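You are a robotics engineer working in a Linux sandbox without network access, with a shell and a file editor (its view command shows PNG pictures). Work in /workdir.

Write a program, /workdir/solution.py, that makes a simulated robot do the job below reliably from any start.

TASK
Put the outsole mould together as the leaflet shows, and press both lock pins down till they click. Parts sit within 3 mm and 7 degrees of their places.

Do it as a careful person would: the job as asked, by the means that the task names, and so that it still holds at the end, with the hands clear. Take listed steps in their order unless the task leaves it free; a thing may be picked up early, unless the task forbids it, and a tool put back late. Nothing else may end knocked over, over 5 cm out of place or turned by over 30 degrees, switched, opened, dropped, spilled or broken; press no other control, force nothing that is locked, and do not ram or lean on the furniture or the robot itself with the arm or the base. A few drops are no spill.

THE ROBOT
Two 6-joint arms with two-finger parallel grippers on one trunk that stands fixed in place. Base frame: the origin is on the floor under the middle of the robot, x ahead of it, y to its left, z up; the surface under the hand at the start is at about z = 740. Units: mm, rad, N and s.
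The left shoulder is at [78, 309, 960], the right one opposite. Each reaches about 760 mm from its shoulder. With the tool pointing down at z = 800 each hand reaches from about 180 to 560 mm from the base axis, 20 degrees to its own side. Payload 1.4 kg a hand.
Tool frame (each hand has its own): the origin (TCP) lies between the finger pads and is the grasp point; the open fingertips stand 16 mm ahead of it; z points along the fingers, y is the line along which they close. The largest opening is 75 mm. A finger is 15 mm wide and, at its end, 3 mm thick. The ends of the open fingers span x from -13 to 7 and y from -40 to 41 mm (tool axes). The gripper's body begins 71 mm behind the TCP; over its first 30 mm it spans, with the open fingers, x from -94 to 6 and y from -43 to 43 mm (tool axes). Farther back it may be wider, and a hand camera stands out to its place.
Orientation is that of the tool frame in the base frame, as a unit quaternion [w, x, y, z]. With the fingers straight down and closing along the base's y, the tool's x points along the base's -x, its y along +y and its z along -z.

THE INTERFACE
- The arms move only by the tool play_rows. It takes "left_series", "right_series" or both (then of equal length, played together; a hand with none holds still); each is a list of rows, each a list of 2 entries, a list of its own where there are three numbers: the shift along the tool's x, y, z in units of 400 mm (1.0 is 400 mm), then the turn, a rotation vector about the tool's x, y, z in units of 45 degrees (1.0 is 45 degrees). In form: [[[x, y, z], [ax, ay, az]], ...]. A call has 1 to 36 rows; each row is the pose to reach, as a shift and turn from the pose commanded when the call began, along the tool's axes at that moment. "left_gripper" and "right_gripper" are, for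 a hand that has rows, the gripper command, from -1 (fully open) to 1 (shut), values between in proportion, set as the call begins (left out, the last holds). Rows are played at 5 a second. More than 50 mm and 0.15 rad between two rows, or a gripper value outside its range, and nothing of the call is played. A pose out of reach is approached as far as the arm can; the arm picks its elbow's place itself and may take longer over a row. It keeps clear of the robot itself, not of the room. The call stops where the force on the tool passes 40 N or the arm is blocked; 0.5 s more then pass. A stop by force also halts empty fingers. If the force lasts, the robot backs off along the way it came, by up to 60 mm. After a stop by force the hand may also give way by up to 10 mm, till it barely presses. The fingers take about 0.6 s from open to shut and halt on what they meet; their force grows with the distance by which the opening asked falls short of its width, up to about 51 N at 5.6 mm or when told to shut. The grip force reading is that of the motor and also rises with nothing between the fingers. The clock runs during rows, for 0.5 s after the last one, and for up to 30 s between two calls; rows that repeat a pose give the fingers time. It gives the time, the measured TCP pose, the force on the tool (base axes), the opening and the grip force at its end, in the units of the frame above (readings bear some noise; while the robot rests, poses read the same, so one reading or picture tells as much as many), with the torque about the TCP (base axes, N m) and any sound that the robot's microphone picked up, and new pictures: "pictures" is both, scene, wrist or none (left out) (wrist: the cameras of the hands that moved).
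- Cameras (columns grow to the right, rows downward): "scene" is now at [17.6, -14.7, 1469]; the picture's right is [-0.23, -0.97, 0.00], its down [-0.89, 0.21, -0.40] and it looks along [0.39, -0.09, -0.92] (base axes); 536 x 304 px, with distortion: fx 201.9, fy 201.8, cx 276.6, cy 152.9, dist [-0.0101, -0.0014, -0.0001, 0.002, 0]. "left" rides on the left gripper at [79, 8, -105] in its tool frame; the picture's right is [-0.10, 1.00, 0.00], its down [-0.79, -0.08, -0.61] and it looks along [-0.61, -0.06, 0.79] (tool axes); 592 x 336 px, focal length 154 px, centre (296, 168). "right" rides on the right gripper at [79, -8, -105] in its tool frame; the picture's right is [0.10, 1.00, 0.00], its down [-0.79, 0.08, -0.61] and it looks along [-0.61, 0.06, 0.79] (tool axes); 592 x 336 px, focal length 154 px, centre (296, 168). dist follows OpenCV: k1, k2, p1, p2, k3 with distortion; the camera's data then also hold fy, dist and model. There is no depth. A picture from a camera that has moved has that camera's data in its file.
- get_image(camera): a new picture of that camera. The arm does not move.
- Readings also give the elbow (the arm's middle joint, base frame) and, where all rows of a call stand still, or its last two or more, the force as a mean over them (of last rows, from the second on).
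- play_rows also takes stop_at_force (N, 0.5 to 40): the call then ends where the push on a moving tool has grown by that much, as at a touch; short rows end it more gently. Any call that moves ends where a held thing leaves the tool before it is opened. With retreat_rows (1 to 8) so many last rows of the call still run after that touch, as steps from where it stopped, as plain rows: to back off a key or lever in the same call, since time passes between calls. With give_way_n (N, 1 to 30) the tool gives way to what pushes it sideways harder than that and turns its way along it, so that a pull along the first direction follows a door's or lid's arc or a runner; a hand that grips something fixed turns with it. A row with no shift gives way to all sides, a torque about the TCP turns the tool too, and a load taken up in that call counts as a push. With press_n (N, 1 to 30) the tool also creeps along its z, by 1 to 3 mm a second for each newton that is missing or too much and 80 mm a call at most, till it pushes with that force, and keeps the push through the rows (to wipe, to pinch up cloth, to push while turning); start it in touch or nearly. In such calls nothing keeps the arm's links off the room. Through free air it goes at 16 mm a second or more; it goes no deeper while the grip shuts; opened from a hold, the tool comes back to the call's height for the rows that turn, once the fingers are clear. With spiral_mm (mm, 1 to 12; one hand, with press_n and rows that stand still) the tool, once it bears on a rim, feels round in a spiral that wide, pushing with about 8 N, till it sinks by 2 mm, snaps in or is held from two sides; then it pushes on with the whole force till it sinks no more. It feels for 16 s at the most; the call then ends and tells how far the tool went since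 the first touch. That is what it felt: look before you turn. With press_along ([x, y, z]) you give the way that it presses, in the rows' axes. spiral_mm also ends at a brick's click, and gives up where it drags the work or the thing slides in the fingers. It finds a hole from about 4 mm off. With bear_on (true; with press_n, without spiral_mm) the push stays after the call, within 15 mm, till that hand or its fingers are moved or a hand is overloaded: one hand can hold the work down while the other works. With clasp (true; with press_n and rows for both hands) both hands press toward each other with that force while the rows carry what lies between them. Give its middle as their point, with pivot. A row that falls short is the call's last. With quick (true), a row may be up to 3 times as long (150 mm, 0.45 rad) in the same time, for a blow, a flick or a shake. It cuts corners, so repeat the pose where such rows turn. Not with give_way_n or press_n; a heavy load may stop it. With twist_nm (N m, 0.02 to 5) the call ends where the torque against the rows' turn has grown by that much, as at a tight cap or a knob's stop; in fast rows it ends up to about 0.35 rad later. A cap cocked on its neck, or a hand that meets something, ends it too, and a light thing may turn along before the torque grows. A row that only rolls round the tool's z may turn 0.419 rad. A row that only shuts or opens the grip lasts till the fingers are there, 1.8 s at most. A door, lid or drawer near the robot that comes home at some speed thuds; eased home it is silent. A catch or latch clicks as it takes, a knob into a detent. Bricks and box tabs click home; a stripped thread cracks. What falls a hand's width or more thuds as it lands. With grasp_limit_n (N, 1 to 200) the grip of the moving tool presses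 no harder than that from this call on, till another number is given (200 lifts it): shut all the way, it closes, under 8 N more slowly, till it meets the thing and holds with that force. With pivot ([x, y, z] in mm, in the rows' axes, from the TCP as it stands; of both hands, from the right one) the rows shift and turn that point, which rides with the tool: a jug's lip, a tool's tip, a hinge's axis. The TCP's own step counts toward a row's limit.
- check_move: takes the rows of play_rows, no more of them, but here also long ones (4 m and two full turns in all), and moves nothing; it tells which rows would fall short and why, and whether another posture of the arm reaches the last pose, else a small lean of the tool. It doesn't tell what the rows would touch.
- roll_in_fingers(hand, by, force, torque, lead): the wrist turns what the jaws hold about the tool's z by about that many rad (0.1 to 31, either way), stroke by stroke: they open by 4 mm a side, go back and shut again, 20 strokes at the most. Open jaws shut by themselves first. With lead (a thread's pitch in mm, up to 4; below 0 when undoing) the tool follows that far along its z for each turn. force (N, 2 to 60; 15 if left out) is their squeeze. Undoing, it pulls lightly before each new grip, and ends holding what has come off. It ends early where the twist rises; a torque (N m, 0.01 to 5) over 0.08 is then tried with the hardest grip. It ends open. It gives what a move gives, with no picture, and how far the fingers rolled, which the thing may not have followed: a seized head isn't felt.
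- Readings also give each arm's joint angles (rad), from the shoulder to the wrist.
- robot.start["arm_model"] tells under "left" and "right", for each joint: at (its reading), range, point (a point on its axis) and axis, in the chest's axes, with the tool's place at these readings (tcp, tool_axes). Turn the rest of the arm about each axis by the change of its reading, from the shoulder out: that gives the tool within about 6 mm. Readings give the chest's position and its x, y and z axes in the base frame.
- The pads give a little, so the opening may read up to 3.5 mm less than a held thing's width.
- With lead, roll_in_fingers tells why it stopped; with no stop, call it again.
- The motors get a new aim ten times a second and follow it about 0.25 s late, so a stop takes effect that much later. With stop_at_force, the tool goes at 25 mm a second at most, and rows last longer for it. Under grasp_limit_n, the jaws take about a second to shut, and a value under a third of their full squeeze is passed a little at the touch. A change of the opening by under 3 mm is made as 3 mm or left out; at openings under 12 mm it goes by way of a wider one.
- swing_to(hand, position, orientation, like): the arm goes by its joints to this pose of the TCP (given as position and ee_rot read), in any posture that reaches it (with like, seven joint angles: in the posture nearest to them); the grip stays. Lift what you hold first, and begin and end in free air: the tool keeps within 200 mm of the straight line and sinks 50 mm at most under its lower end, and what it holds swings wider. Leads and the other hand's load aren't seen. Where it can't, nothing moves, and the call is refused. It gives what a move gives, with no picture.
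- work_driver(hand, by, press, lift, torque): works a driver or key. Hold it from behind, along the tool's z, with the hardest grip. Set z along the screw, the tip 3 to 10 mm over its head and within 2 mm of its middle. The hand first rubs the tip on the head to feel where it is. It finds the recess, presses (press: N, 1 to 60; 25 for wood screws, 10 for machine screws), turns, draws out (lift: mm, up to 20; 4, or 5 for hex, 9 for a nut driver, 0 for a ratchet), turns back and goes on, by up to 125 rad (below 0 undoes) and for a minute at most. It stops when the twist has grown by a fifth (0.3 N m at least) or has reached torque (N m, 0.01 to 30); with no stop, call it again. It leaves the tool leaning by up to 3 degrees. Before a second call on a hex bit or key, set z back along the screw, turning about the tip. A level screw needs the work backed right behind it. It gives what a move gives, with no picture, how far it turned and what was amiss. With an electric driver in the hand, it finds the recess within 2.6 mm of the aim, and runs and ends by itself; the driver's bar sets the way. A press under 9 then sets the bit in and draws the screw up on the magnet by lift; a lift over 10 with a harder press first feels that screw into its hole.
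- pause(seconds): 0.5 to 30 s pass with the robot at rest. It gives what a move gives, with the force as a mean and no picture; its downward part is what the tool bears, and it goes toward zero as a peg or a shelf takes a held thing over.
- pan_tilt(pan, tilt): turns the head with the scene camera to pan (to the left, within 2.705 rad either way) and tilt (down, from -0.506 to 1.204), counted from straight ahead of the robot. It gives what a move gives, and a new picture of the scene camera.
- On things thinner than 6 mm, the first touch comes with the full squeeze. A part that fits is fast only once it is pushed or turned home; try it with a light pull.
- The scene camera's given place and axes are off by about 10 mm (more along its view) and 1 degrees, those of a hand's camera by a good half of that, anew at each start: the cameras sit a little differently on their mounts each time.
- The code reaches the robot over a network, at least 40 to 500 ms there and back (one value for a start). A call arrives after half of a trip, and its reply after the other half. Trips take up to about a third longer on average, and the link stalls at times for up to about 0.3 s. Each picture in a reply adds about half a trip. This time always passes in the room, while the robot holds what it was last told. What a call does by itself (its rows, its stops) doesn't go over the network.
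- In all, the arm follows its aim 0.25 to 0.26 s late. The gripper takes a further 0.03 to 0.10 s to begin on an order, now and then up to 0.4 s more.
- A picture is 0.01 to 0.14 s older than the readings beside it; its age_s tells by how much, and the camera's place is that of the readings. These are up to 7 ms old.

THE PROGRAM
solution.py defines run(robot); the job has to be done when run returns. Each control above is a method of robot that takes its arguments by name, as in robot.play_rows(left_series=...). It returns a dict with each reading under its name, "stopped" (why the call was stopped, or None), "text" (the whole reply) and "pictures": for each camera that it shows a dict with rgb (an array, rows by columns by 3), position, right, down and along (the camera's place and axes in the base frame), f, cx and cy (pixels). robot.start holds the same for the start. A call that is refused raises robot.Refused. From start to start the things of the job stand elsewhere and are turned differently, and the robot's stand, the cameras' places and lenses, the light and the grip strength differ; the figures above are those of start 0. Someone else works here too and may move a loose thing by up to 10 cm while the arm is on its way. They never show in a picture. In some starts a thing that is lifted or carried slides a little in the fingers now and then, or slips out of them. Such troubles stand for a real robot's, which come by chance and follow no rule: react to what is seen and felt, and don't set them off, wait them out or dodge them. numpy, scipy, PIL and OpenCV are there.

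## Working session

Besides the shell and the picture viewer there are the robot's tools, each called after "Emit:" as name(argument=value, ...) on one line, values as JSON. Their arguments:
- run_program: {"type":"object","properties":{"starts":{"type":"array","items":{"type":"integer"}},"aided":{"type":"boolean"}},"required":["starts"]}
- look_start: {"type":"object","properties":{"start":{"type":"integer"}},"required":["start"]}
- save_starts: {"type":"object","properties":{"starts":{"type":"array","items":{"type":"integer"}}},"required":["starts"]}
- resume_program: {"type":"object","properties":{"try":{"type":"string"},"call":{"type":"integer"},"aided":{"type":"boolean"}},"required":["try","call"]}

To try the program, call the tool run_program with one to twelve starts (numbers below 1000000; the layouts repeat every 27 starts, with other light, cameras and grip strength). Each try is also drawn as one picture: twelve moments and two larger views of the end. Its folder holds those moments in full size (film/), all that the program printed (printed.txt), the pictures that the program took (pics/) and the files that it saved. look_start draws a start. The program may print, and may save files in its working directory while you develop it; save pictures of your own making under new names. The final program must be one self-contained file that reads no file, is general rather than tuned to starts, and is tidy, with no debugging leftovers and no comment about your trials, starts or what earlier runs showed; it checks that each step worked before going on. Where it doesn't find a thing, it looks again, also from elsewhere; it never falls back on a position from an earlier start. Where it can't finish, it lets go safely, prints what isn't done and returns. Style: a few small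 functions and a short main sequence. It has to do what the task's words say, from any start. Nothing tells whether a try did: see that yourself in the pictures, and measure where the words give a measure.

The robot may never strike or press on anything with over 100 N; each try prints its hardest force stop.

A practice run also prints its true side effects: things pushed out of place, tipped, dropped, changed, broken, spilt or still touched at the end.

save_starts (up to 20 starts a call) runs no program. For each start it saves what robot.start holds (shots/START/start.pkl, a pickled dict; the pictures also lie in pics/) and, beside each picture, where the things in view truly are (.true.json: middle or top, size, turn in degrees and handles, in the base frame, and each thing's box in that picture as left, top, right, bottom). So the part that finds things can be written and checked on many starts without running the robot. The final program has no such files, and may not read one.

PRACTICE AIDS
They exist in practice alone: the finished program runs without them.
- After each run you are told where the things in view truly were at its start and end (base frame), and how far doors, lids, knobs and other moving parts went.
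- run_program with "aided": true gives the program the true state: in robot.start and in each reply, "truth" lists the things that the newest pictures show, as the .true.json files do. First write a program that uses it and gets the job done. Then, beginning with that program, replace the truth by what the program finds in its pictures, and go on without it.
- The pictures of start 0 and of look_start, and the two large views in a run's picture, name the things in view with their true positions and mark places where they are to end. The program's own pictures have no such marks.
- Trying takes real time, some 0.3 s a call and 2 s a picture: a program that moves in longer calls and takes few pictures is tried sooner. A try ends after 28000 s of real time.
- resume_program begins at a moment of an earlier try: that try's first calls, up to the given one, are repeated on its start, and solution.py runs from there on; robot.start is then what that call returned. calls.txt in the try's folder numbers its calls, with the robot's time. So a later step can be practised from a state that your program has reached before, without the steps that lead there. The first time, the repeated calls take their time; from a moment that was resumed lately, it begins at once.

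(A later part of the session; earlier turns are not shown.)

```bash
cd /workdir && cat src/50_arm.py src/60_cell.py
```

```text
# ---------------------------------------------------------------- moving an arm

STICKING = np.array([4, 16, 13, 10, 7, 5]) / 1000
STIFFNESS = np.array([80, 80, 80, 10, 10, 10]) * 1000
LEVERS = np.array([450, 450, 350, 240, 170, 100])
OPEN, EMPTY = 75, 1.5
FINGERTIP = np.array([7, 0, 16])


class Arm(ArmModel):
    """Moves an arm in its joints' terms, leading each joint by what its friction holds back."""

    def __init__(self, robot, name):
        super().__init__(name, robot.start)
        self.robot, self.aim = robot, self.angles
        self.leads = np.array([-STICKING, STICKING])
        self.rest = np.array([0.6 * self.side, 0, 0.3, 1.2, 0, 0])

    def solve(self, tools):
        """The joint readings at which the tool truly has these poses."""
        angles = joint_angles(inverse(self.root()) @ tools)
        return angles - self.bias(angles if angles.ndim == 1 else self.angles)

    def nearest(self, tool):
        return np.clip(self.solve(tool), JOINT_LOW + 0.03, JOINT_HIGH - 0.03)

    def strain(self, tools):
        """How awkward these poses are for the arm; infinite where they are out of reach."""
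        angles = self.solve(tools)
        room = np.minimum(angles - JOINT_LOW, JOINT_HIGH - angles)
        stretch = np.maximum(-0.3 - angles[..., 2], 0) / 0.25
        cost = (0.1 / np.maximum(room, 0.01)).sum(-1) + 0.7 * np.square(angles[..., 4:]).sum(-1) + stretch ** 2
        return np.where(room.min(-1) > 0.07, cost, np.inf)

    def play(self, aims, width=None, **options):
        """Plays rows through these joint aims."""
        aims = [aim for start, end in zip([self.aim, *aims], aims) for aim in self.sweep(start, end)]
        while len(aims) > 36:
            self.play(aims[:36], width)
            aims = aims[36:]
        start = inverse(chain(self.aim)[0])
        steps = [start @ chain(aim)[0] for aim in aims]
        options[self.name + '_series'] = [[list(step[:3, 3] / 400), list(rotation_vector(step[:3, :3]) / (45 * DEG))]
                                          for step in steps]
        if width is not None:
            options[self.name + '_gripper'] = float(np.clip(1 - 2 * width / OPEN, -1, 1))
        try:
            reply = self.robot.play_rows(**options)
        except self.robot.Refused as refusal:
            raise Trouble(f'the {self.name} arm refused a move: {refusal}') from None
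        self.read(reply)
        self.aim = self.angles if reply['stopped'] else np.array(aims[-1])
        if reply['stopped'] or norm(chain(self.aim)[0][:3, 3] - chain(self.angles)[0][:3, 3]) > 150:
            self.settle_aim()
            raise Trouble(f"the {self.name} arm was stopped: {reply['stopped']}")
        if self.load and self.width < EMPTY:
            raise Trouble(f'the {self.load.name} slipped out of the fingers')
        return reply

    def settle_aim(self):
        """Makes the pose at which the arm stands its commanded pose."""
        tool = self.shoulder @ chain(self.angles)[0]
        turn = np.roll(Rotation.from_matrix(tool[:3, :3]).as_quat(), 1)
        with contextlib.suppress(self.robot.Refused):
            reply = self.robot.swing_to(hand=self.name, position=list(tool[:3, 3]), orientation=list(turn))
            self.aim = self.angles
            self.read(reply)

    def sweep(self, start, end, step=35):
        """Joint aims that lead evenly from start to end."""
        poses = [chain(angles)[0] for angles in np.linspace(start, end, 5)]
        twists = np.array([twist_between(a, b) for a, b in zip(poses, poses[1:])])
        count = 4 * max(norm(twists[:, :3], axis=1).max() / step, norm(twists[:, 3:], axis=1).max() / 0.12)
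        return list(np.linspace(start, end, int(count) + 2)[1:])

    def line(self, start, end, step):
        """Joint aims that keep the tool on the straight line between two poses."""
        twist = twist_between(start, end)
        count = int(max(norm(twist[:3]) / step, norm(twist[3:]) / 0.07)) + 1
        return [self.nearest(nudged(start, twist * (k + 1) / count)) for k in range(count)]

    def loading(self, angles, force, point):
        """How far the aims must lead the joints for a point of the hand to exert this force."""
        push = force @ self.root()[:3, :3]
        return np.r_[push, np.cross(chain(angles)[0][:3, :3] @ point, push)] @ jacobian(angles) / STIFFNESS

    def led(self, path):
        """The aims that lead each joint along a path against its friction and the load, and the share of each lead."""
        def bearing(angles):
            return self.loading(angles, self.load.weight * UP, self.load.pose[:3, 3]) if self.load else 0

        low, high = self.leads
        share, aims = np.clip((self.aim - self.angles - bearing(self.angles) - low) / (high - low), 0, 1), []
        for last, angles in zip([self.angles, *path], path):
            share = np.clip(share + (angles - last) * LEVERS, 0, 1)
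            aims.append(angles + bearing(angles) + low + share * (high - low))
        return aims, share

    def follow(self, path, width=None):
        """Moves along a path through free air and learns the leads from what is missing at its end."""
        aims, share = self.led(path + path[-1:])
        self.play(aims, width)
        missing = path[-1] - self.angles
        if np.abs(missing).max() < 0.025:
            self.leads += 0.3 * np.clip(missing, -0.01, 0.01) * [share == 0, share == 1]
            self.leads = np.clip(self.leads, np.outer((-2, 0.1), STICKING), np.outer((-0.1, 2), STICKING))

    def glide(self, tool, step=8):
        self.follow(self.line(self.tool(), tool, step))

    def urge(self, steps):
        """Goes through steps of (tool pose, force, rows), loading the joints so that the load or fingertip pushes thus."""
        path, loads, start, before = [], [], self.tool(), np.zeros(3)
        point = self.load.pose[:3, 3] if self.load else FINGERTIP
        for tool, force, rows in steps:
            for share in np.arange(1, rows + 1) / rows:
                path.append(self.nearest(nudged(start, twist_between(start, tool) * share)))
                loads.append(self.loading(path[-1], before + (force - before) * share, point))
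            start, before = tool, force
        return self.play(list(np.add(self.led(path)[0], loads)))

    def grip(self, width, **options):
        return self.play([self.aim] * 5, width, **options)


# ---------------------------------------------------------------- keeping clear of things

@functools.lru_cache(maxsize=None)
def gripper_points(width):
    """Rows of a point on the hand, in the tool's frame, and the room that it needs."""
    points = []
    for z in (16, 13, 9, 4, -3, -11, -22, -34, -45, -56):
        back = np.interp(z, (-56, -34, 13, 16), (-55, -42.6, -12.8, -8))
        thick = np.interp(z, (-50, -11, 14), (24, 7.4, 3.1))
        room = np.interp(z, (-56, 13), (6, 1))
        for x in np.linspace(back, 7, int((7 - back) / 8) + 2):
            points += [(x, side * (width / 2 + y), z, room) for side in (-1, 1) for y in (0, thick)]
    points += [(x, y, z, 8) for x in np.linspace(-94, 6, 8) for y in np.linspace(-43, 43, 7) for z in (-71, -101)]
    points += [(x, y, -105, 24) for x in (25, 50, 79) for y in (-14, 14)]
    return np.array(points + [(-44, 0, -135, 50), (-44, 0, -175, 60)])


def clearance(points, room, things):
    """The least spare room between these points and the table or any of the things."""
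    least = (points[..., 2] - room).min()
    room = np.broadcast_to(room, points.shape[:-1])
    for thing in things:
        local = moved(inverse(thing.pose), points)
        near = (np.abs(local - thing.middle) < thing.extent + room[..., None] + 25).all(-1)
        if near.any():
            least = min(least, *((prism.distance(local[near]) - room[near]).min() for prism in thing.prisms))
    return least


def hand_clearance(tools, widths, things):
    points = np.vstack([gripper_points(round(width)) for width in widths])
    return clearance(np.array([moved(tool, points[:, :3]) for tool in tools]), points[:, 3], things)


# ---------------------------------------------------------------- looking and finding

LOOSE = {'green': ['heel', 'arch', 'ball', 'toe'], 'pale': ['frame', 'lid'], 'brown': ['stocked rack', 'filler'],
         'yellow': ['stamp', 'bush'], 'red': ['lock pin'], 'copper': ['vent'], 'steel': ['guide pin']}
SURVEY = [(-300, -80), (-400, -170), (-380, 100), (-200, 110), (-100, -170),
          (220, -140), (380, -50), (280, 110), (60, 90)]
ON_TABLE = np.array([3, 3, 0.2, 0.003, 0.003, 0.08])
IN_RACK = np.array([2, 2, 0.5, 0.01, 0.01, 0])
ON_A_PART = np.array([3, 3, 2.5, 0.12, 0.12, 0.08])


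class Cell(World):
    """The robot at the table: it travels, looks and finds the parts."""

    def __init__(self, robot):
        super().__init__([Arm(robot, 'right'), Arm(robot, 'left')])
        self.arm, self.eyes, self.leads = self.arms[0], [], []
        self.missing = [*LOOSE['green'], *LOOSE['pale'], *LOOSE['brown'], 'stamp', 'lock pin', 'lock pin']
        self.fallen, self.suspects = set(), set()
        self.add('next workplace', pose((-645, 0, 0)), np.zeros(6))

    def named(self, name):
        return [thing for thing in self.things if thing.name == name]

    def standing(self, but=None):
        return [thing for thing in self.things if not thing.holder and thing is not but]

    def path_clearance(self, arm, path, width):
        tools = [arm.root() @ chain(angles + arm.bias(arm.angles))[0] for angles in path]
        least = min(hand_clearance(tools, {width, arm.width}, self.standing()), min(tool[2, 3] for tool in tools) - 50)
        if arm.load:
            points = np.array([moved(tool @ arm.load.pose, arm.load.corners[::3]) for tool in tools])
            least = min(least, clearance(points, np.array(3), self.standing()))
        return least

    def travel(self, arm, tool, width=None):
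        """Goes up, across and down to a pose, no higher than is needed to keep clear of everything."""
        if arm is not self.arm:
            self.park(self.arm)
            self.arm = arm
        start, routes = arm.tool(), []
        for height, pull in itertools.product((0, 20, 45, 75, 110, 150), (0, 0.3, 0.7)):
            level = max(start[2, 3], tool[2, 3]) + height
            above = [raised(end, level - end[2, 3]) for end in (start, tool)]
            first, last = (arm.nearest(end) for end in above)
            middle = (first + last) / 2
            middle[1:4] += pull * (arm.rest - middle)[1:4]
            path = [first] + arm.sweep(first, middle, 12) + arm.sweep(middle, last, 12)
            routes.append((self.path_clearance(arm, path, width or arm.width), above, first, middle, last))
            if routes[-1][0] > 22:
                break
        room, above, first, middle, last = max(routes, key=lambda route: route[0] - route[1][0][2, 3] / 50)
        if room < 0:
            raise Trouble(f'the {arm.name} hand has no free way')
        arm.follow([*arm.line(start, above[0], 20), first, *arm.sweep(first, middle), *arm.sweep(middle, last), last,
                    last, *arm.line(above[1], tool, 12)], width)

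    def park(self, arm):
        if norm(arm.angles - arm.rest) > 0.1:
            self.travel(arm, arm.tool(arm.rest))

    def picture(self, arm):
        reply = arm.play([arm.aim], pictures='wrist')
        self.age(arm)
        return View(arm, reply['pictures'][arm.name])

    def look(self, arm, view=None):
        """Takes a picture and fits to it all that is known and near."""
        view = view or self.picture(arm)
        things = [thing for thing in self.things if thing.prisms[0].tone
                  and norm(thing.where()[:3, 3] - view.camera[:3, 3]) < 300 + 2 * thing.extent[0]]
        view.shares = dict.fromkeys(self.things, -1)
        if things:
            shares, kept = self.observe(view, things, least=0.62)
            if not kept:
                self.doubt((arm, 'wobble'), 3 * ARM_ERRORS['wobble'])
                shares, _ = self.observe(view, things)
            view.shares.update(zip(things, shares))
        for thing, share in view.shares.items():
            if share > 0.5:
                self.suspects.discard(thing)
            elif 0 <= share < 0.15:
                self.suspects.add(thing)
        return view

    def look_at(self, point, distance, arms=None):
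        """Looks at a point from the best place near this distance, and not from where it did lately."""
        point, options = np.array(point, float), []
        for arm in arms or self.arms:
            outward = math.atan2(*(point - arm.root()[:3, 3])[1::-1])
            for turn, pitch, farther in itertools.product((0, -25, 25, -55, 55), range(-30, 51, 10), (0, 40, 100, 180)):
                axes = hand_axes(outward + turn * DEG, pitch * DEG)
                eye = point - axes @ (-0.29, 0, 0.956) * (distance + farther)
                tool = pose(eye - axes @ (79, 0, -105), axes)
                again = sum(norm(eye - before) < 60 and norm(point - aim) < 30 for before, aim in self.eyes[-12:])
                cost = farther / 50 + ((pitch + 10) / 35) ** 2 + (arm is not self.arm) + 2 * again
                options.append((cost + arm.strain(tool), arm, tool, eye))
        round_it = point + np.array([(0, 0, 0), (22, 0, -6), (-22, 0, -6), (0, 22, -6), (0, -22, -6)])
        others = [thing for thing in self.standing() if clearance(point[None] * (1, 1, 0) + 15 * UP, np.zeros(1), [thing]) > 0]
        options = [(cost + hidden(round_it, eye, others) @ (6, 1, 1, 1, 1), arm, tool, eye)
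                   for cost, arm, tool, eye in sorted(options, key=lambda option: option[0])[:120] if cost < np.inf]
        for _, arm, tool, eye in sorted(options, key=lambda option: option[0]):
            if hand_clearance([tool], {OPEN}, self.standing()) > 12:
                self.eyes.append((eye, point))
                self.travel(arm, tool, OPEN)
                return self.look(arm)
        raise Trouble('no hand can look there')

    def find_mould(self, arm):
        """Finds the fixed base and learns the arm's errors from a few views of it."""
        for aside in (0, 60, -60):
            self.travel(arm, pose((-40 * arm.side + aside, -100, 240), hand_axes((90 - 15 * arm.side) * DEG, 15 * DEG)))
            view = self.picture(arm)
            if self.find_fingers(view) > 0.5 and self.find_base(view):
                break
        else:
            raise Trouble(f'the {arm.name} camera does not find the base')
        views = []
        for x, y, z, yaw, pitch in ((20, -100, 190, 15, 40), (100, -70, 150, -15, 20), (110, -130, 130, 55, 25),
                                    (40, -110, 120, 0, 30)):
            tool = pose((-arm.side * x, y, z), hand_axes((90 - arm.side * yaw) * DEG, pitch * DEG))
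            if arm.strain(tool) < np.inf:
                self.travel(arm, tool)
                views.append(self.picture(arm))
                self.observe(views[-1], [self.base, None])
        return views

    def find_leaflet(self, views):
        turns = np.arange(-24, 25) * DEG
        score, foot = views[0].search('leaflet foot', pose((0, 160, 0)), (0, 160), 160, turns, [self.base], views[1:])[0]
        if score < 0.1:
            raise Trouble('the leaflet is not to be seen')
        self.add('leaflet', foot @ pose(axes=rot_x(75 * DEG)), np.zeros(6))

    def recognise(self, view, names, spot, radius):
        """The name and pose of the part that fits best near the spot, if any does."""
        fits = [(1.05, None, None)]
        for name in set(names):
            for rest in rests(name)[:1 + (name in self.fallen)]:
                turns = [0] if name in ROUND and rest[2, 2] > 0.5 else np.arange(0, 360, 5) * DEG
                matches = view.search(name, pose(spot) @ rest, spot, radius, turns, self.standing())
                for _ in range(4):
                    if matches and matches[0][0] > 0.15:
                        score, where = matches[0]
                        thing = self.add(name, where, ON_A_PART if spot[2] else ON_TABLE)
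                        fits.append((min(0.25 + score / 2, 0.65) + self.observe(view, [thing], least=2)[0][0], name, where))
                        self.remove(thing)
                        matches = [match for match in matches if norm(twist_between(where, match[1])[3:]) > 0.6]
        return max(fits, key=lambda fit: fit[0])[1:]

    def forget(self, thing):
        """Counts a part as missing, to be looked for first where it was."""
        self.note(moved(thing.where(), thing.middle)[:2], [thing.name], 300 if thing.extent[0] > 100 else 160)
        self.missing.append(thing.name)
        self.remove(thing)

    def note(self, spot, names, distance):
        self.leads.append({'spot': spot, 'names': names, 'distance': distance, 'looks': 0})

    def stock_rack(self, view, where):
        """Expects the small parts in the rack's seats; the rack counts as found only if the bush is seen there."""
        things = [self.add('rack', where, ON_TABLE)]
        self.observe(view, things)
        for name, seats in RACK_SEATS.items():
            depth = 20 if name == 'guide pin' else 7
            things += [self.add(name, things[0].pose @ pose((x, 0, RACK_TOP - depth)), IN_RACK) for x in seats]
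        if self.observe(view, self.named('bush'))[0][0] < 0.45:
            self.missing.append('stocked rack')
            for thing in things:
                self.remove(thing)

    def ground(self, view, spot):
        """The point on top of a thing, or on the table, on which a part lies that appears at this spot."""
        for height in range(LID_TOP, 0, -1):
            point = np.c_[view.shadow(np.array([(*spot, 8)]), height + 8), height]
            if clearance(point - 0.5 * UP, np.zeros(1), self.standing()) < 0:
                return point[0]
        return np.r_[spot, 0]

    def follow_blobs(self, view, aim):
        """Recognises the missing things that are near enough in this view, and notes the rest for a closer look."""
        for tone, kinds in LOOSE.items():
            blobs = view.blobs(tone, self.standing()) if set(kinds) & set(self.missing) else []
            for area, spot in sorted(blobs, key=lambda blob: -blob[0]):
                names = [name for name in kinds if (name in self.missing or tone == 'green')
                         and 0.25 < area / cv2.contourArea(np.float32(SHAPES[name][0].outline)) < 12]
                if clearance(np.array([(*spot, 9)]), np.array(8), self.standing()) < 0:
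                    names = [name for name in names if name in self.fallen]
                if not set(names) & set(self.missing):
                    continue
                large = area > 2500 and tone != 'green'
                ground = self.ground(view, spot) if set(names) & self.fallen else np.r_[spot, 0]
                spot = ground[:2]
                near = norm(ground - view.camera[:3, 3]) < (380 if large else 230) or norm(spot - aim) < 25
                name, where = self.recognise(view, names, ground, 60 if large else 16) if near else (None, None)
                if name in self.missing:
                    self.missing.remove(name)
                    if name == 'stocked rack':
                        self.stock_rack(view, where)
                    else:
                        self.observe(view, [self.add(name, where, ON_A_PART if ground[2] else ON_TABLE)])
                if (not name or name in self.missing) and all(norm(spot - lead['spot']) > 25 for lead in self.leads):
                    self.note(spot, names, 300 if large else 160)

    def survey(self, wanted):
        """Looks over the table until none of the wanted parts is missing; tells whether that came about."""
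        spots = list(SURVEY)
        while set(wanted) & set(self.missing):
            leads = [lead for lead in self.leads if lead['looks'] < 3 and set(lead['names']) & set(self.missing) & set(wanted)
                     and (lead['distance'] > 200 or self.named('rack'))
                     and all(norm(lead['spot'] - moved(thing.pose, thing.middle)[:2]) > 20 for thing in self.standing())]
            if leads:
                lead = min(leads, key=lambda lead: 1000 * lead['looks'] + norm(lead['spot'] - self.arm.tool()[:2, 3]))
                lead['looks'] += 1
                spot, distance = lead['spot'], lead['distance']
            elif spots:
                spot, distance = np.array(spots.pop(0)), 280
            else:
                break
            try:
                self.follow_blobs(self.look_at((*spot, 12), distance), spot)
            except Trouble:
                continue
        self.leads = []
        return not set(wanted) & set(self.missing)
```

```bash
cd /workdir && cat src/70_plan.py
```

```text
# ---------------------------------------------------------------- choosing a grip

FINGER_CORNERS = np.array([(7, 0, 16), (-8, 0, 16), (-12.8, 0, 13), (-42.6, 0, -34)])
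HANDLES = {'heel': (0, 1), 'lid': (1,), 'lock pin': (0, 1)}
PAD = np.array([0, 0, 12])
Grips = collections.namedtuple('Grips', 'tools widths costs')
Hold = collections.namedtuple('Hold', 'cost arm grip width opening start goal seat')


def closing_lines(prism):
    """Middle, heading, width and cost of the lines along which the fingers meet two opposite faces."""
    loops = [prism.outline] + [hole for hole in prism.holes if np.ptp(hole) > 30]
    starts, ends = np.vstack(loops), np.vstack([np.roll(loop, -1, 0) for loop in loops])
    moments = cv2.moments(np.float32(prism.outline))
    centre = np.array([moments['m10'], moments['m01']]) / moments['m00']
    for yaw, offset in itertools.product(np.arange(0, 180, 5) * DEG, (0, -4, 4, -10, 10, -18, 18, -26, 26)):
        ahead, across = rot_z(yaw)[:2, :2].T
        before, after = (starts - centre) @ ahead - offset, (ends - centre) @ ahead - offset
        k = (before > 0) != (after > 0)
        points = starts[k] + (ends - starts)[k] * (before[k] / (before - after)[k])[:, None]
        slants = np.arcsin(np.abs(unit((ends - starts)[k]) @ across)) / DEG
        order = np.argsort(points @ across)
        for first, second in {(0, 1), (len(order) - 2, len(order) - 1), (0, len(order) - 1)} if k.any() else ():
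            pair = order[[first, second]]
            middle, width = points[pair].mean(0), norm(np.diff(points[pair], axis=0))
            if slants[pair].max() < 16 and width < 64:
                yield middle, yaw, width, np.square(slants[pair] / 10).sum() + norm(middle - centre) / 15


@functools.lru_cache(maxsize=None)
def grips(name):
    """All the ways to hold a part, as poses of the tool in its frame."""
    found = []
    for prism in [SHAPES[name][k] for k in HANDLES.get(name, (0,))]:
        lines = [((0, 0), 0, 2 * prism.outline[0, 0], 0)] if name in ROUND else closing_lines(prism)
        overlaps = [overlap for overlap in (6.5, 8.3, 10.5, 14, 18) if overlap < prism.top - prism.bottom - 1.5][-3:]
        for (middle, yaw, width, cost), pitch in itertools.product(lines, np.arange(-45, 56, 5) * DEG):
            for turn, overlap in itertools.product((0,) if name in ROUND else (0, math.pi), overlaps):
                axes = hand_axes(yaw + turn, pitch)
                corners = FINGER_CORNERS @ axes.T
                place = np.r_[middle - (axes @ (-1, 0, 16 - overlap / 2))[:2], prism.top - overlap - corners[:, 2].min()]
                found.append((pose(place, axes), width, cost + 15 / overlap))
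        if name in ROUND:
            heights = np.arange(max((prism.bottom + prism.top) / 2, prism.top - 12), prism.bottom + 5, -12)
            for pitch, pad in itertools.product(np.arange(40, 141, 5) * DEG, ((1, 0, 13), (-4, 0, 12), (-1, 0, 9.5))):
                for axes, height in itertools.product((hand_axes(0, pitch), hand_axes(0, -pitch)), heights):
                    cost = 2 + pad[2] / 5 + (SHAPES[name][0].top - height) / 30
                    found.append((pose(UP * height - axes @ pad, axes), lines[0][2], cost))
    return Grips(*(np.array(column) for column in zip(*found)))


class Site:
    """What it costs each arm to hold a thing at one place, for each grip and each stance that it allows.

    A round part allows any turn about its axis. A lying rod may also be taken askew, as the pads swivel
    it into line. Collisions are looked for only when a stance is about to be chosen.
    """

    def __init__(self, cell, thing, where, seat=None):
        self.arms, self.grips, self.seat = cell.arms, grips(thing.name), seat
        self.obstacles, self.checked = cell.standing(but=thing) + [Thing(thing.name, where)], set()
        spins = np.arange(0, 360, 15) * DEG if thing.name in ROUND else [0]
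        self.tools = np.array([where @ pose(axes=rot_z(spin)) for spin in spins]) @ self.grips.tools[:, None]
        lying = abs(where[2, 2]) < 0.3
        swivels = np.array([0, -20, 20, -40, 40] if lying and where is thing.pose else [0]) * DEG
        self.tools = np.hstack([swivelled(self.tools, swivel) for swivel in swivels])
        swivel, width = np.abs(np.repeat(swivels, len(spins))), self.grips.widths[:, None]
        self.openings = width / np.cos(swivel) + 18 * np.tan(swivel) + (6 if seat else 12)
        pitch = np.arctan2(-self.tools[..., 2, 0], -self.tools[..., 2, 2]) / DEG
        tilt = np.abs(self.tools[..., 2, 1])
        usable = (tilt < (0.55 if lying else 0.15)) & (np.abs(pitch - 5) < 62) & ((swivel == 0) | (width < 12))
        awkward = (pitch / 30) ** 2 + (tilt / 0.2) ** 2 + 3 * (swivel > 0) + (swivel / 0.35) ** 2
        self.costs = np.full((len(self.arms), *usable.shape), np.inf)
        for costs, arm in zip(self.costs, self.arms):
            above = raised(self.tools[usable], 10 + (seat.entry if seat else 15))
            costs[usable] = np.maximum(arm.strain(self.tools[usable]), arm.strain(above)) + awkward[usable]
        self.least = self.costs.min(2)

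    def stance(self, arm, grip):
        """The thing's pose as it lies in the fingers in the best stance, and the opening that this takes."""
        best = self.costs[arm, grip].argmin()
        return self.tools[grip, best] @ inverse(self.grips.tools[grip]), self.openings[grip, best]

    def is_free(self, arm, grip):
        best = self.costs[arm, grip].argmin()
        if (grip, best) not in self.checked:
            self.checked.add((grip, best))
            tools = [raised(self.tools[grip, best], height) for height in (0, 10, 20, 35)]
            if hand_clearance(tools, {self.openings[grip, best]}, self.obstacles) < 0:
                self.costs[:, grip, best] = np.inf
                self.least[:, grip] = self.costs[:, grip].min(1)
        return self.costs[arm, grip, best] < np.inf

    def cheapest(self, onward):
        """The free arm and grip that cost least here and onward, and that cost."""
        while True:
            costs = self.least + onward
            arm, grip = np.unravel_index(costs.argmin(), costs.shape)
            if costs[arm, grip] == np.inf or self.is_free(arm, grip):
                return arm, grip, costs[arm, grip]


def swivelled(tools, angle):
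    """The tool poses turned about the upright line through their pads."""
    pads, turned = tools[..., :3, 3] + tools[..., :3, :3] @ PAD, pose(axes=rot_z(angle)) @ tools
    turned[..., :3, 3] += pads - pads @ rot_z(angle).T
    return turned


def first_hold(start, stopovers, goal):
    """The first hold on the cheapest way from start to goal by two stopovers at most, or None."""
    sites = [goal, *stopovers]
    while True:
        holding = np.array([site.least for site in sites])
        left, onward = np.r_[0, np.full(len(stopovers), np.inf)], []
        for _ in range(3 if stopovers else 1):
            onward.append(holding + start.grips.costs + left[:, None, None])
            left = np.minimum(left, (holding + onward[-1].min(0)).min((1, 2)) + 1)
        here, holds = start, []
        for costs in reversed(onward):
            arm, grip, cost = here.cheapest(costs.min(0))
            there = sites[costs[:, arm, grip].argmin()]
            if cost == np.inf and here is start:
                return None
            if cost == np.inf or not there.is_free(arm, grip):
                break
            pick_up, opening = here.stance(arm, grip)
            holds.append(Hold(cost, start.arms[arm], start.grips.tools[grip], start.grips.widths[grip], opening,
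                              pick_up, there.stance(arm, grip)[0], there.seat))
            here = there
            if here is goal:
                return holds[0]


def free_spots(cell, thing, rest):
    """Poses in which the thing could be put down on the table, resting thus and with room round it."""
    for x, y, turn in itertools.product(range(-280, 281, 70), (-220, -165, -110, -40), np.arange(0, 360, 30) * DEG):
        where = pose((x, y, 0), rot_z(turn)) @ rest
        corners = moved(where, thing.corners)
        if turn and thing.name in ROUND and rest[2, 2] > 0.5 or corners[:, 1].min() < -255:
            continue
        if clearance(corners * (1, 1, 0) + 20 * UP, np.array(19), cell.standing(thing)) > 0:
            yield where
```

```bash
cd /workdir && cat src/80_skills.py
```

```text
# ---------------------------------------------------------------- picking and fitting

# A seat is a place on another part. The part meets it entry mm higher up. half is half the width of
# what goes in, or below zero that of a hole which goes over a peg. Along x, apart points away from a
# neighbour, and snug to the end of the pocket against which the part is to lie. feel scales the lean
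# and the drag with which the part seeks its way in; a rounded tip needs little of them.
Seat = collections.namedtuple('Seat', 'name on place entry half apart snug feel', defaults=(0, 0, 1))
SEATS = [
    Seat('stamp', 'base', (STAMP_X, 0, 15.5), 7.5, 5.6),
    Seat('arch', 'base', (np.mean(PLATE_X['arch']), 0, POCKET_FLOOR), 13.5, -6.8),
    Seat('heel', 'base', (np.mean(PLATE_X['heel']), 0, POCKET_FLOOR), 5, 22, -1, -1),
    Seat('ball', 'base', (np.mean(PLATE_X['ball']), 0, POCKET_FLOOR), 5, 28, 1),
    Seat('toe', 'base', (np.mean(PLATE_X['toe']), 0, POCKET_FLOOR), 5, 28, 1, 1),
    Seat('filler', 'heel', (0, 0, 16), 8, -3.2, 0, -1),
    Seat('guide pin', 'base', (GUIDE_X, 0, 12), 16, 4.9),
    Seat('guide pin', 'base', (-GUIDE_X, 0, 12), 16, 4.9),
    Seat('frame', 'base', (0, 0, BASE_TOP), 40, -5.6),
    Seat('lid', 'base', (0, 0, 50), 18, -5.6),
    Seat('vent', 'lid', (VENT_X[1], 0, 0.5), 7.5, 3.1),
    Seat('vent', 'lid', (VENT_X[0], 0, 0.5), 7.5, 3.1),
    Seat('bush', 'lid', (BUSH_X, 0, 0.5), 7.5, 4.8),
    Seat('lock pin', 'lid', (LOCK_X, 0, -17), 25, 3.4, feel=0.3),
    Seat('lock pin', 'lid', (-LOCK_X, 0, -17), 25, 3.4, feel=0.3)]
ALONG_X, ALONG_Y = np.eye(3)[:2]
AT_GRIP = np.array([0.5, 0.4, 0.3, 0.7 * DEG, 0.7 * DEG, 2 * DEG])
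IN_HAND = np.array([0.1, 0.1, 0.1, 0.3 * DEG, 0.1 * DEG, 0.2 * DEG])
AT_RELEASE = np.array([1.5, 1.5, 2, 2.5 * DEG, 2.5 * DEG, 1.5 * DEG])
IN_SEAT = np.array([0.6, 0.6, 0.2, 0.003, 0.003, 0.006])
PUSH = 3.5


def entering(seat, goal, way, lean, shift):
    """The pose of a part that leans towards a way with its low edge at the seat's mouth, shifted from there."""
    pivot = goal[:3, 3] + seat.half * way + seat.entry * UP
    return pose(pivot + shift, rotation(np.cross(UP, way) * lean)) @ pose(-pivot) @ raised(goal, seat.entry)


class Fitter(Cell):
    """Picks parts up and fits them."""

    def __init__(self, robot):
        super().__init__(robot)
        self.fitted = {}

    def place_of(self, seat):
        return self.named(seat.on)[0].pose @ pose(seat.place)

    def home_in(self, arm, target, tolerance, looks=3):
        """Moves and looks until the tool stands this near to the pose that target gives."""
        def miss():
            return norm(twist_between(arm.tool(), target())[:3] * (1, 1, 0.4))

        for _ in range(looks):
            for _ in range(4):
                arm.glide(target())
                if miss() < tolerance or miss() > 9:
                    break
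            self.look(arm)
            if miss() < tolerance + 0.5:
                break
        if miss() > 6:
            raise Trouble(f'something is in the way of the {arm.name} hand')

    def pick(self, thing, hold):
        arm, turn = hold.arm, inverse(thing.pose) @ hold.start

        def tool(height):
            return raised(thing.pose @ turn @ hold.grip, height)

        self.travel(arm, tool(35), hold.opening)
        if self.look(arm).shares[thing] < 0.4:
            self.suspects.add(thing)
            raise Trouble(f'the {thing.name} is not where it was')
        self.home_in(arm, lambda: tool(18), 1.5)
        self.home_in(arm, lambda: tool(0), 1.2, 2)
        arm.grip(0)
        if abs(arm.width + 1 - hold.width) > 4 or arm.width < EMPTY:
            arm.grip(max(arm.width + 10, hold.opening))
            self.doubt(thing, AT_RELEASE)
            raise Trouble(f'the {thing.name} is not between the fingers')
        thing.pose = thing.pose @ turn
        self.hand_over(thing, arm)
        off = thing.pose @ hold.grip
        thing.pose = pose((0, -off[1, 3], 0)) @ thing.pose
        self.doubt(thing, AT_GRIP * (1 + 6 * norm(turn[:2, 2])))
        self.look(arm)
        arm.glide(raised(arm.tool(), 30))
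        self.check_load(arm)

    def check_load(self, arm):
        """Sees whether the held part has slid down or swung between the pads."""
        view, thing = self.picture(arm), arm.load
        slide = np.r_[0.4 * arm.tool()[2, :3], 0, 0, 0]
        swing = carried_twist(pose((0, 0, 10)), thing.pose) @ (0, 0, 0, 0, 0.5 * DEG, 0)
        slip = np.c_[slide, swing, np.diag(IN_HAND)]
        self.doubt(thing, slip)
        share = self.look(arm, view).shares[thing]
        for scale in (4, 12) if 0 <= share < 0.75 else ():
            before = self.covariance.copy()
            self.doubt(thing, scale * slip)
            if self.observe(view, [thing], least=max(0.6, share + 0.2))[1]:
                break
            self.covariance = before

    def ways_in(self, arm, seat, goal):
        """The directions in which the held part may be drawn into its seat, each with its lean; the best first.

        Where the seat is round they lie along the camera's view, in which places are least well known.
        """
        grip, found = inverse(arm.load.pose), []
        line = unit(np.cross((goal @ grip)[:3, 1], UP)) if seat.name in (*ROUND, 'arch') else ALONG_Y

        def cost(way, lean):
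            tools = np.array([entering(seat, goal, way, lean, way * along - 2 * UP) @ grip for along in (-8, 3)])
            return arm.strain(tools).max() - 5 * min(hand_clearance(tools, {arm.width}, self.standing()), 0)

        full = math.copysign(min(12 * DEG, 1.75 / abs(seat.half)), seat.half) * seat.feel
        for way in (line, -line):
            found.append(min(((cost(way, full * share) + 12 * (1 - share), way, full * share) for share in (1, 0.7, 0.4)),
                             key=lambda option: option[0]))
        found.sort(key=lambda option: option[0])
        return [option[1:] for option in found if option[0] <= found[0][0] + 8]

    def feel_in(self, arm, seat, goal, way, lean, aside):
        """Leans the held part, draws its low edge over the seat until it catches, and rights it."""
        back, apart = -min(abs(seat.half) + 3.5, 8) * seat.feel, seat.apart * ALONG_X

        def tool(along, up, leaning=1, gap=0):
            shift = way * along + np.cross(UP, way) * aside + UP * up + apart * gap
            return entering(seat, goal, way, lean * leaning, shift) @ inverse(arm.load.pose)

        if norm(twist_between(arm.tool(), tool(back, 12))[:2]) > 25:
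            self.travel(arm, tool(back, 28, gap=4))
            self.check_load(arm)
        arm.glide(tool(back, 13, gap=4))
        arm.settle_aim()
        self.check_load(arm)
        self.home_in(arm, lambda: tool(back, 3, gap=4), 1, 2)
        down, drag = -PUSH * UP - 1.5 * apart, 0.6 * PUSH * way * seat.feel
        arm.urge([(tool(back, 2), -apart, 2 + 2 * abs(seat.apart)), (tool(back, -1), down, 3), (tool(3 * seat.feel, -2), down + drag, 12)])
        arm.urge([(arm.tool(), down + drag, 1), (tool(0, -3, 0), down + 0.5 * drag, 5), (tool(0, -5, 0), -PUSH * UP, 3)])

    def sink(self, arm, seat, goal):
        """Pushes the held part down into its seat, rocking it where it sticks; tells whether it went in."""
        thing, deep = arm.load, max(seat.entry - 10, seat.entry / 2)

        def offset():
            return thing.where()[:3, 3] - goal[:3, 3]

        def tool(shift, turn=0):
            return pose(shift) @ goal @ pose(axes=rot_z(turn)) @ inverse(thing.pose)

        for _ in range(8):
            height = offset()[2]
            if norm(offset()[:2]) > 6 or height < 0.5:
                break
            arm.urge([(arm.tool(), -PUSH * UP, 1), (tool(UP * max(height - 12, -2)), -PUSH * UP, 6)])
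            if offset()[2] > max(height - 3, 1):
                height = offset()[2]
                arm.urge([(tool(1.5 * way + UP * (height - 1), way[0] * DEG), 2.5 * (way - UP), 4)
                          for way in (ALONG_Y, -ALONG_Y, ALONG_X, -ALONG_X)] + [(tool(UP * (height - 3)), -PUSH * UP, 4)])
                if offset()[2] > height - 3:
                    break
        arm.settle_aim()
        self.doubt(thing, IN_HAND)
        self.look(arm)
        return norm(offset()[:2]) < 6 and offset()[2] < deep

    def insert(self, arm, seat, goal):
        for (way, lean), aside in zip(itertools.cycle(self.ways_in(arm, seat, goal)), (0, 0, 1.5, -1.5, -1.5, 1.5)):
            goal = pose(self.place_of(seat)[:3, 3], goal[:3, :3])
            self.feel_in(arm, seat, goal, way, lean, aside * (not seat.apart))
            if self.sink(arm, seat, goal):
                if seat.snug:
                    arm.urge([(arm.tool(), 0 * UP, 1), (pose(3 * seat.snug * ALONG_X) @ arm.tool(), seat.snug * ALONG_X, 4)])
                    arm.settle_aim()
                return
            arm.glide(raised(arm.tool(), goal[2, 3] + seat.entry + 8 - arm.load.where()[2, 3]))
        raise Trouble(f'the {seat.name} does not go in')

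    def put_down(self, arm, where):
        def tool(height):
            return raised(where, height) @ inverse(arm.load.pose)

        self.travel(arm, tool(20))
        arm.settle_aim()
        self.check_load(arm)
        arm.urge([(tool(0), np.zeros(3), 5), (tool(-1.5), -1.5 * UP, 3)])
        arm.settle_aim()

    def release(self, arm):
        thing = arm.load
        self.hand_over(thing, None)
        arm.grip(min(arm.width + 8, OPEN))
        self.doubt(thing, AT_RELEASE)
        arm.glide(raised(arm.tool(), 30))
        arm.settle_aim()
        if 0 <= self.look(arm).shares[thing] < 0.3:
            self.fallen.add(thing.name)
            self.suspects.add(thing)

    def recover(self):
        """Gets the working hand empty and clear after a step that failed."""
        arm, thing = self.arm, self.arm.load
        arm.read(arm.robot.pause(seconds=1))
        if thing and arm.width < EMPTY:
            self.hand_over(thing, None)
            self.fallen.add(thing.name)
            self.forget(thing)
        arm.settle_aim()
        arm.glide(raised(arm.tool(), max(110 - arm.tool()[2, 3], 10)))
        if arm.load:
            rest = pose(axes=thing.where()[:3, :3])
            rest = pose(axes=rot_z(heading(rest))) if rest[2, 2] > 0.8 else rest
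            spots = list(free_spots(self, thing, raised(rest, -moved(rest, thing.corners)[:, 2].min())))
            if not spots:
                raise Trouble(f'there is no room to put the {thing.name} down')
            self.put_down(arm, min(spots, key=lambda where: arm.strain(where @ inverse(thing.pose))))
            self.release(arm)

    def plan(self, thing, seat):
        """The hold for the next leg of a part's way to a seat; a like seat or the table may serve for a new grip."""
        start, goal = Site(self, thing, thing.pose), Site(self, thing, self.place_of(seat), seat)
        hold = first_hold(start, [], goal)
        if not hold or hold.cost > 12:
            twins = [Site(self, thing, self.place_of(twin), twin) for twin in SEATS if twin.name == seat.name
                     and twin is not seat and twin not in self.fitted and seat.name in RACK_SEATS]
            hold = first_hold(start, twins, goal)
            if not hold or seat.name not in RACK_SEATS:
                rest = rests(thing.name)[-1 if thing.name in RACK_SEATS else 0]
                hold = first_hold(start, [Site(self, thing, where) for where in free_spots(self, thing, rest)], goal)
        if not hold:
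            raise Trouble(f'no hand can take the {thing.name}')
        return hold

    def is_seated(self, thing, seat):
        """Looks from above, too, to tell whether a part lies in its seat."""
        share = self.look_at(moved(thing.pose, UP * thing.prisms[0].top), 130 + thing.extent[0] / 2).shares[thing]
        twist = twist_between(self.place_of(seat), thing.pose)
        turned = thing.name not in ROUND and abs(twist[5]) > 6 * DEG
        high = 4 if thing.name == 'lock pin' else 2.2
        return share > 0.2 and norm(twist[:2]) < 3.2 and twist[2] < high and thing.pose[2, 2] > math.cos(6 * DEG) and not turned

    def press(self, pin):
        """Presses a lock pin down with the shut fingertips, harder and harder until it clicks."""
        def tool(axes, height):
            return pose(moved(pin.pose, UP * (pin.prisms[0].top + height)) - axes @ FINGERTIP, axes)

        options = [(arm, hand_axes(math.atan2(*(pin.pose[:3, 3] - arm.root()[:3, 3])[1::-1]), pitch * DEG), pitch)
                   for arm in self.arms for pitch in range(10, 50, 5)]
        arm, axes, _ = min(options, key=lambda option: option[0].strain(tool(option[1], 20)) + option[2] / 5)
        self.travel(arm, tool(axes, 25), 0)
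        arm.settle_aim()
        self.look(arm)
        self.home_in(arm, lambda: tool(axes, 5), 1)
        for force in range(4, 37, 4):
            reply = arm.urge([(tool(axes, 0), -(force - 4) * UP, 1), (tool(axes, 0), -force * UP, 4)])
            if 'click' in reply['text']:
                break
        arm.urge([(tool(axes, 0), -force * UP, 1), (tool(axes, 0), 0 * UP, force // 3), (tool(axes, 25), 0 * UP, 4)])
        arm.settle_aim()
        self.doubt(pin, np.array([0.3, 0.3, 4, 0, 0, 0]))
        self.look(arm)

    def loose(self, names):
        return [thing for thing in self.things if thing.name in names and thing not in self.fitted.values()]

    def locate(self, seat):
        """Finds the part for a seat afresh, as it may have been moved or mistaken for a like one."""
        def nearest():
            return min(self.loose([seat.name]), key=lambda thing: norm(thing.pose[:2, 3] - self.place_of(seat)[:2, 3]))

        doubtful = self.suspects | ({nearest()} if self.loose([seat.name]) else set())
        for thing in self.loose([seat.name for seat in SEATS]):
            on_table = moved(thing.pose, thing.corners)[:, 2].min() < 5
            if thing in doubtful and on_table or thing in self.suspects and thing.name in self.fallen:
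                self.forget(thing)
        self.survey(self.missing)
        for _ in range(3):
            self.survey([seat.name])
            if self.loose([seat.name]):
                return nearest()
            for thing in self.loose(LOOSE['green'] if seat.name in LOOSE['green'] else []):
                self.forget(thing)
        raise Trouble(f'the {seat.name} is not to be found')

    def bring(self, seat):
        """Takes the part for a seat there, or one leg of the way."""
        thing = self.locate(seat)
        hold = self.plan(thing, seat)
        self.pick(thing, hold)
        if hold.seat:
            self.insert(hold.arm, hold.seat, hold.goal)
        else:
            self.put_down(hold.arm, hold.goal)
        self.release(hold.arm)
        if hold.seat is seat and self.is_seated(thing, seat):
            self.fitted[seat] = thing
            if seat.name == 'lock pin':
                self.press(thing)
            else:
                thing.pose = self.place_of(seat)
                self.doubt(thing, IN_SEAT, afresh=True)

    def fit(self, seat):
        for _ in range(6):
            try:
                self.bring(seat)
            except Trouble:
                self.recover()
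            if seat in self.fitted:
                return
        raise Trouble(f'the {seat.name} is not in its place')
```

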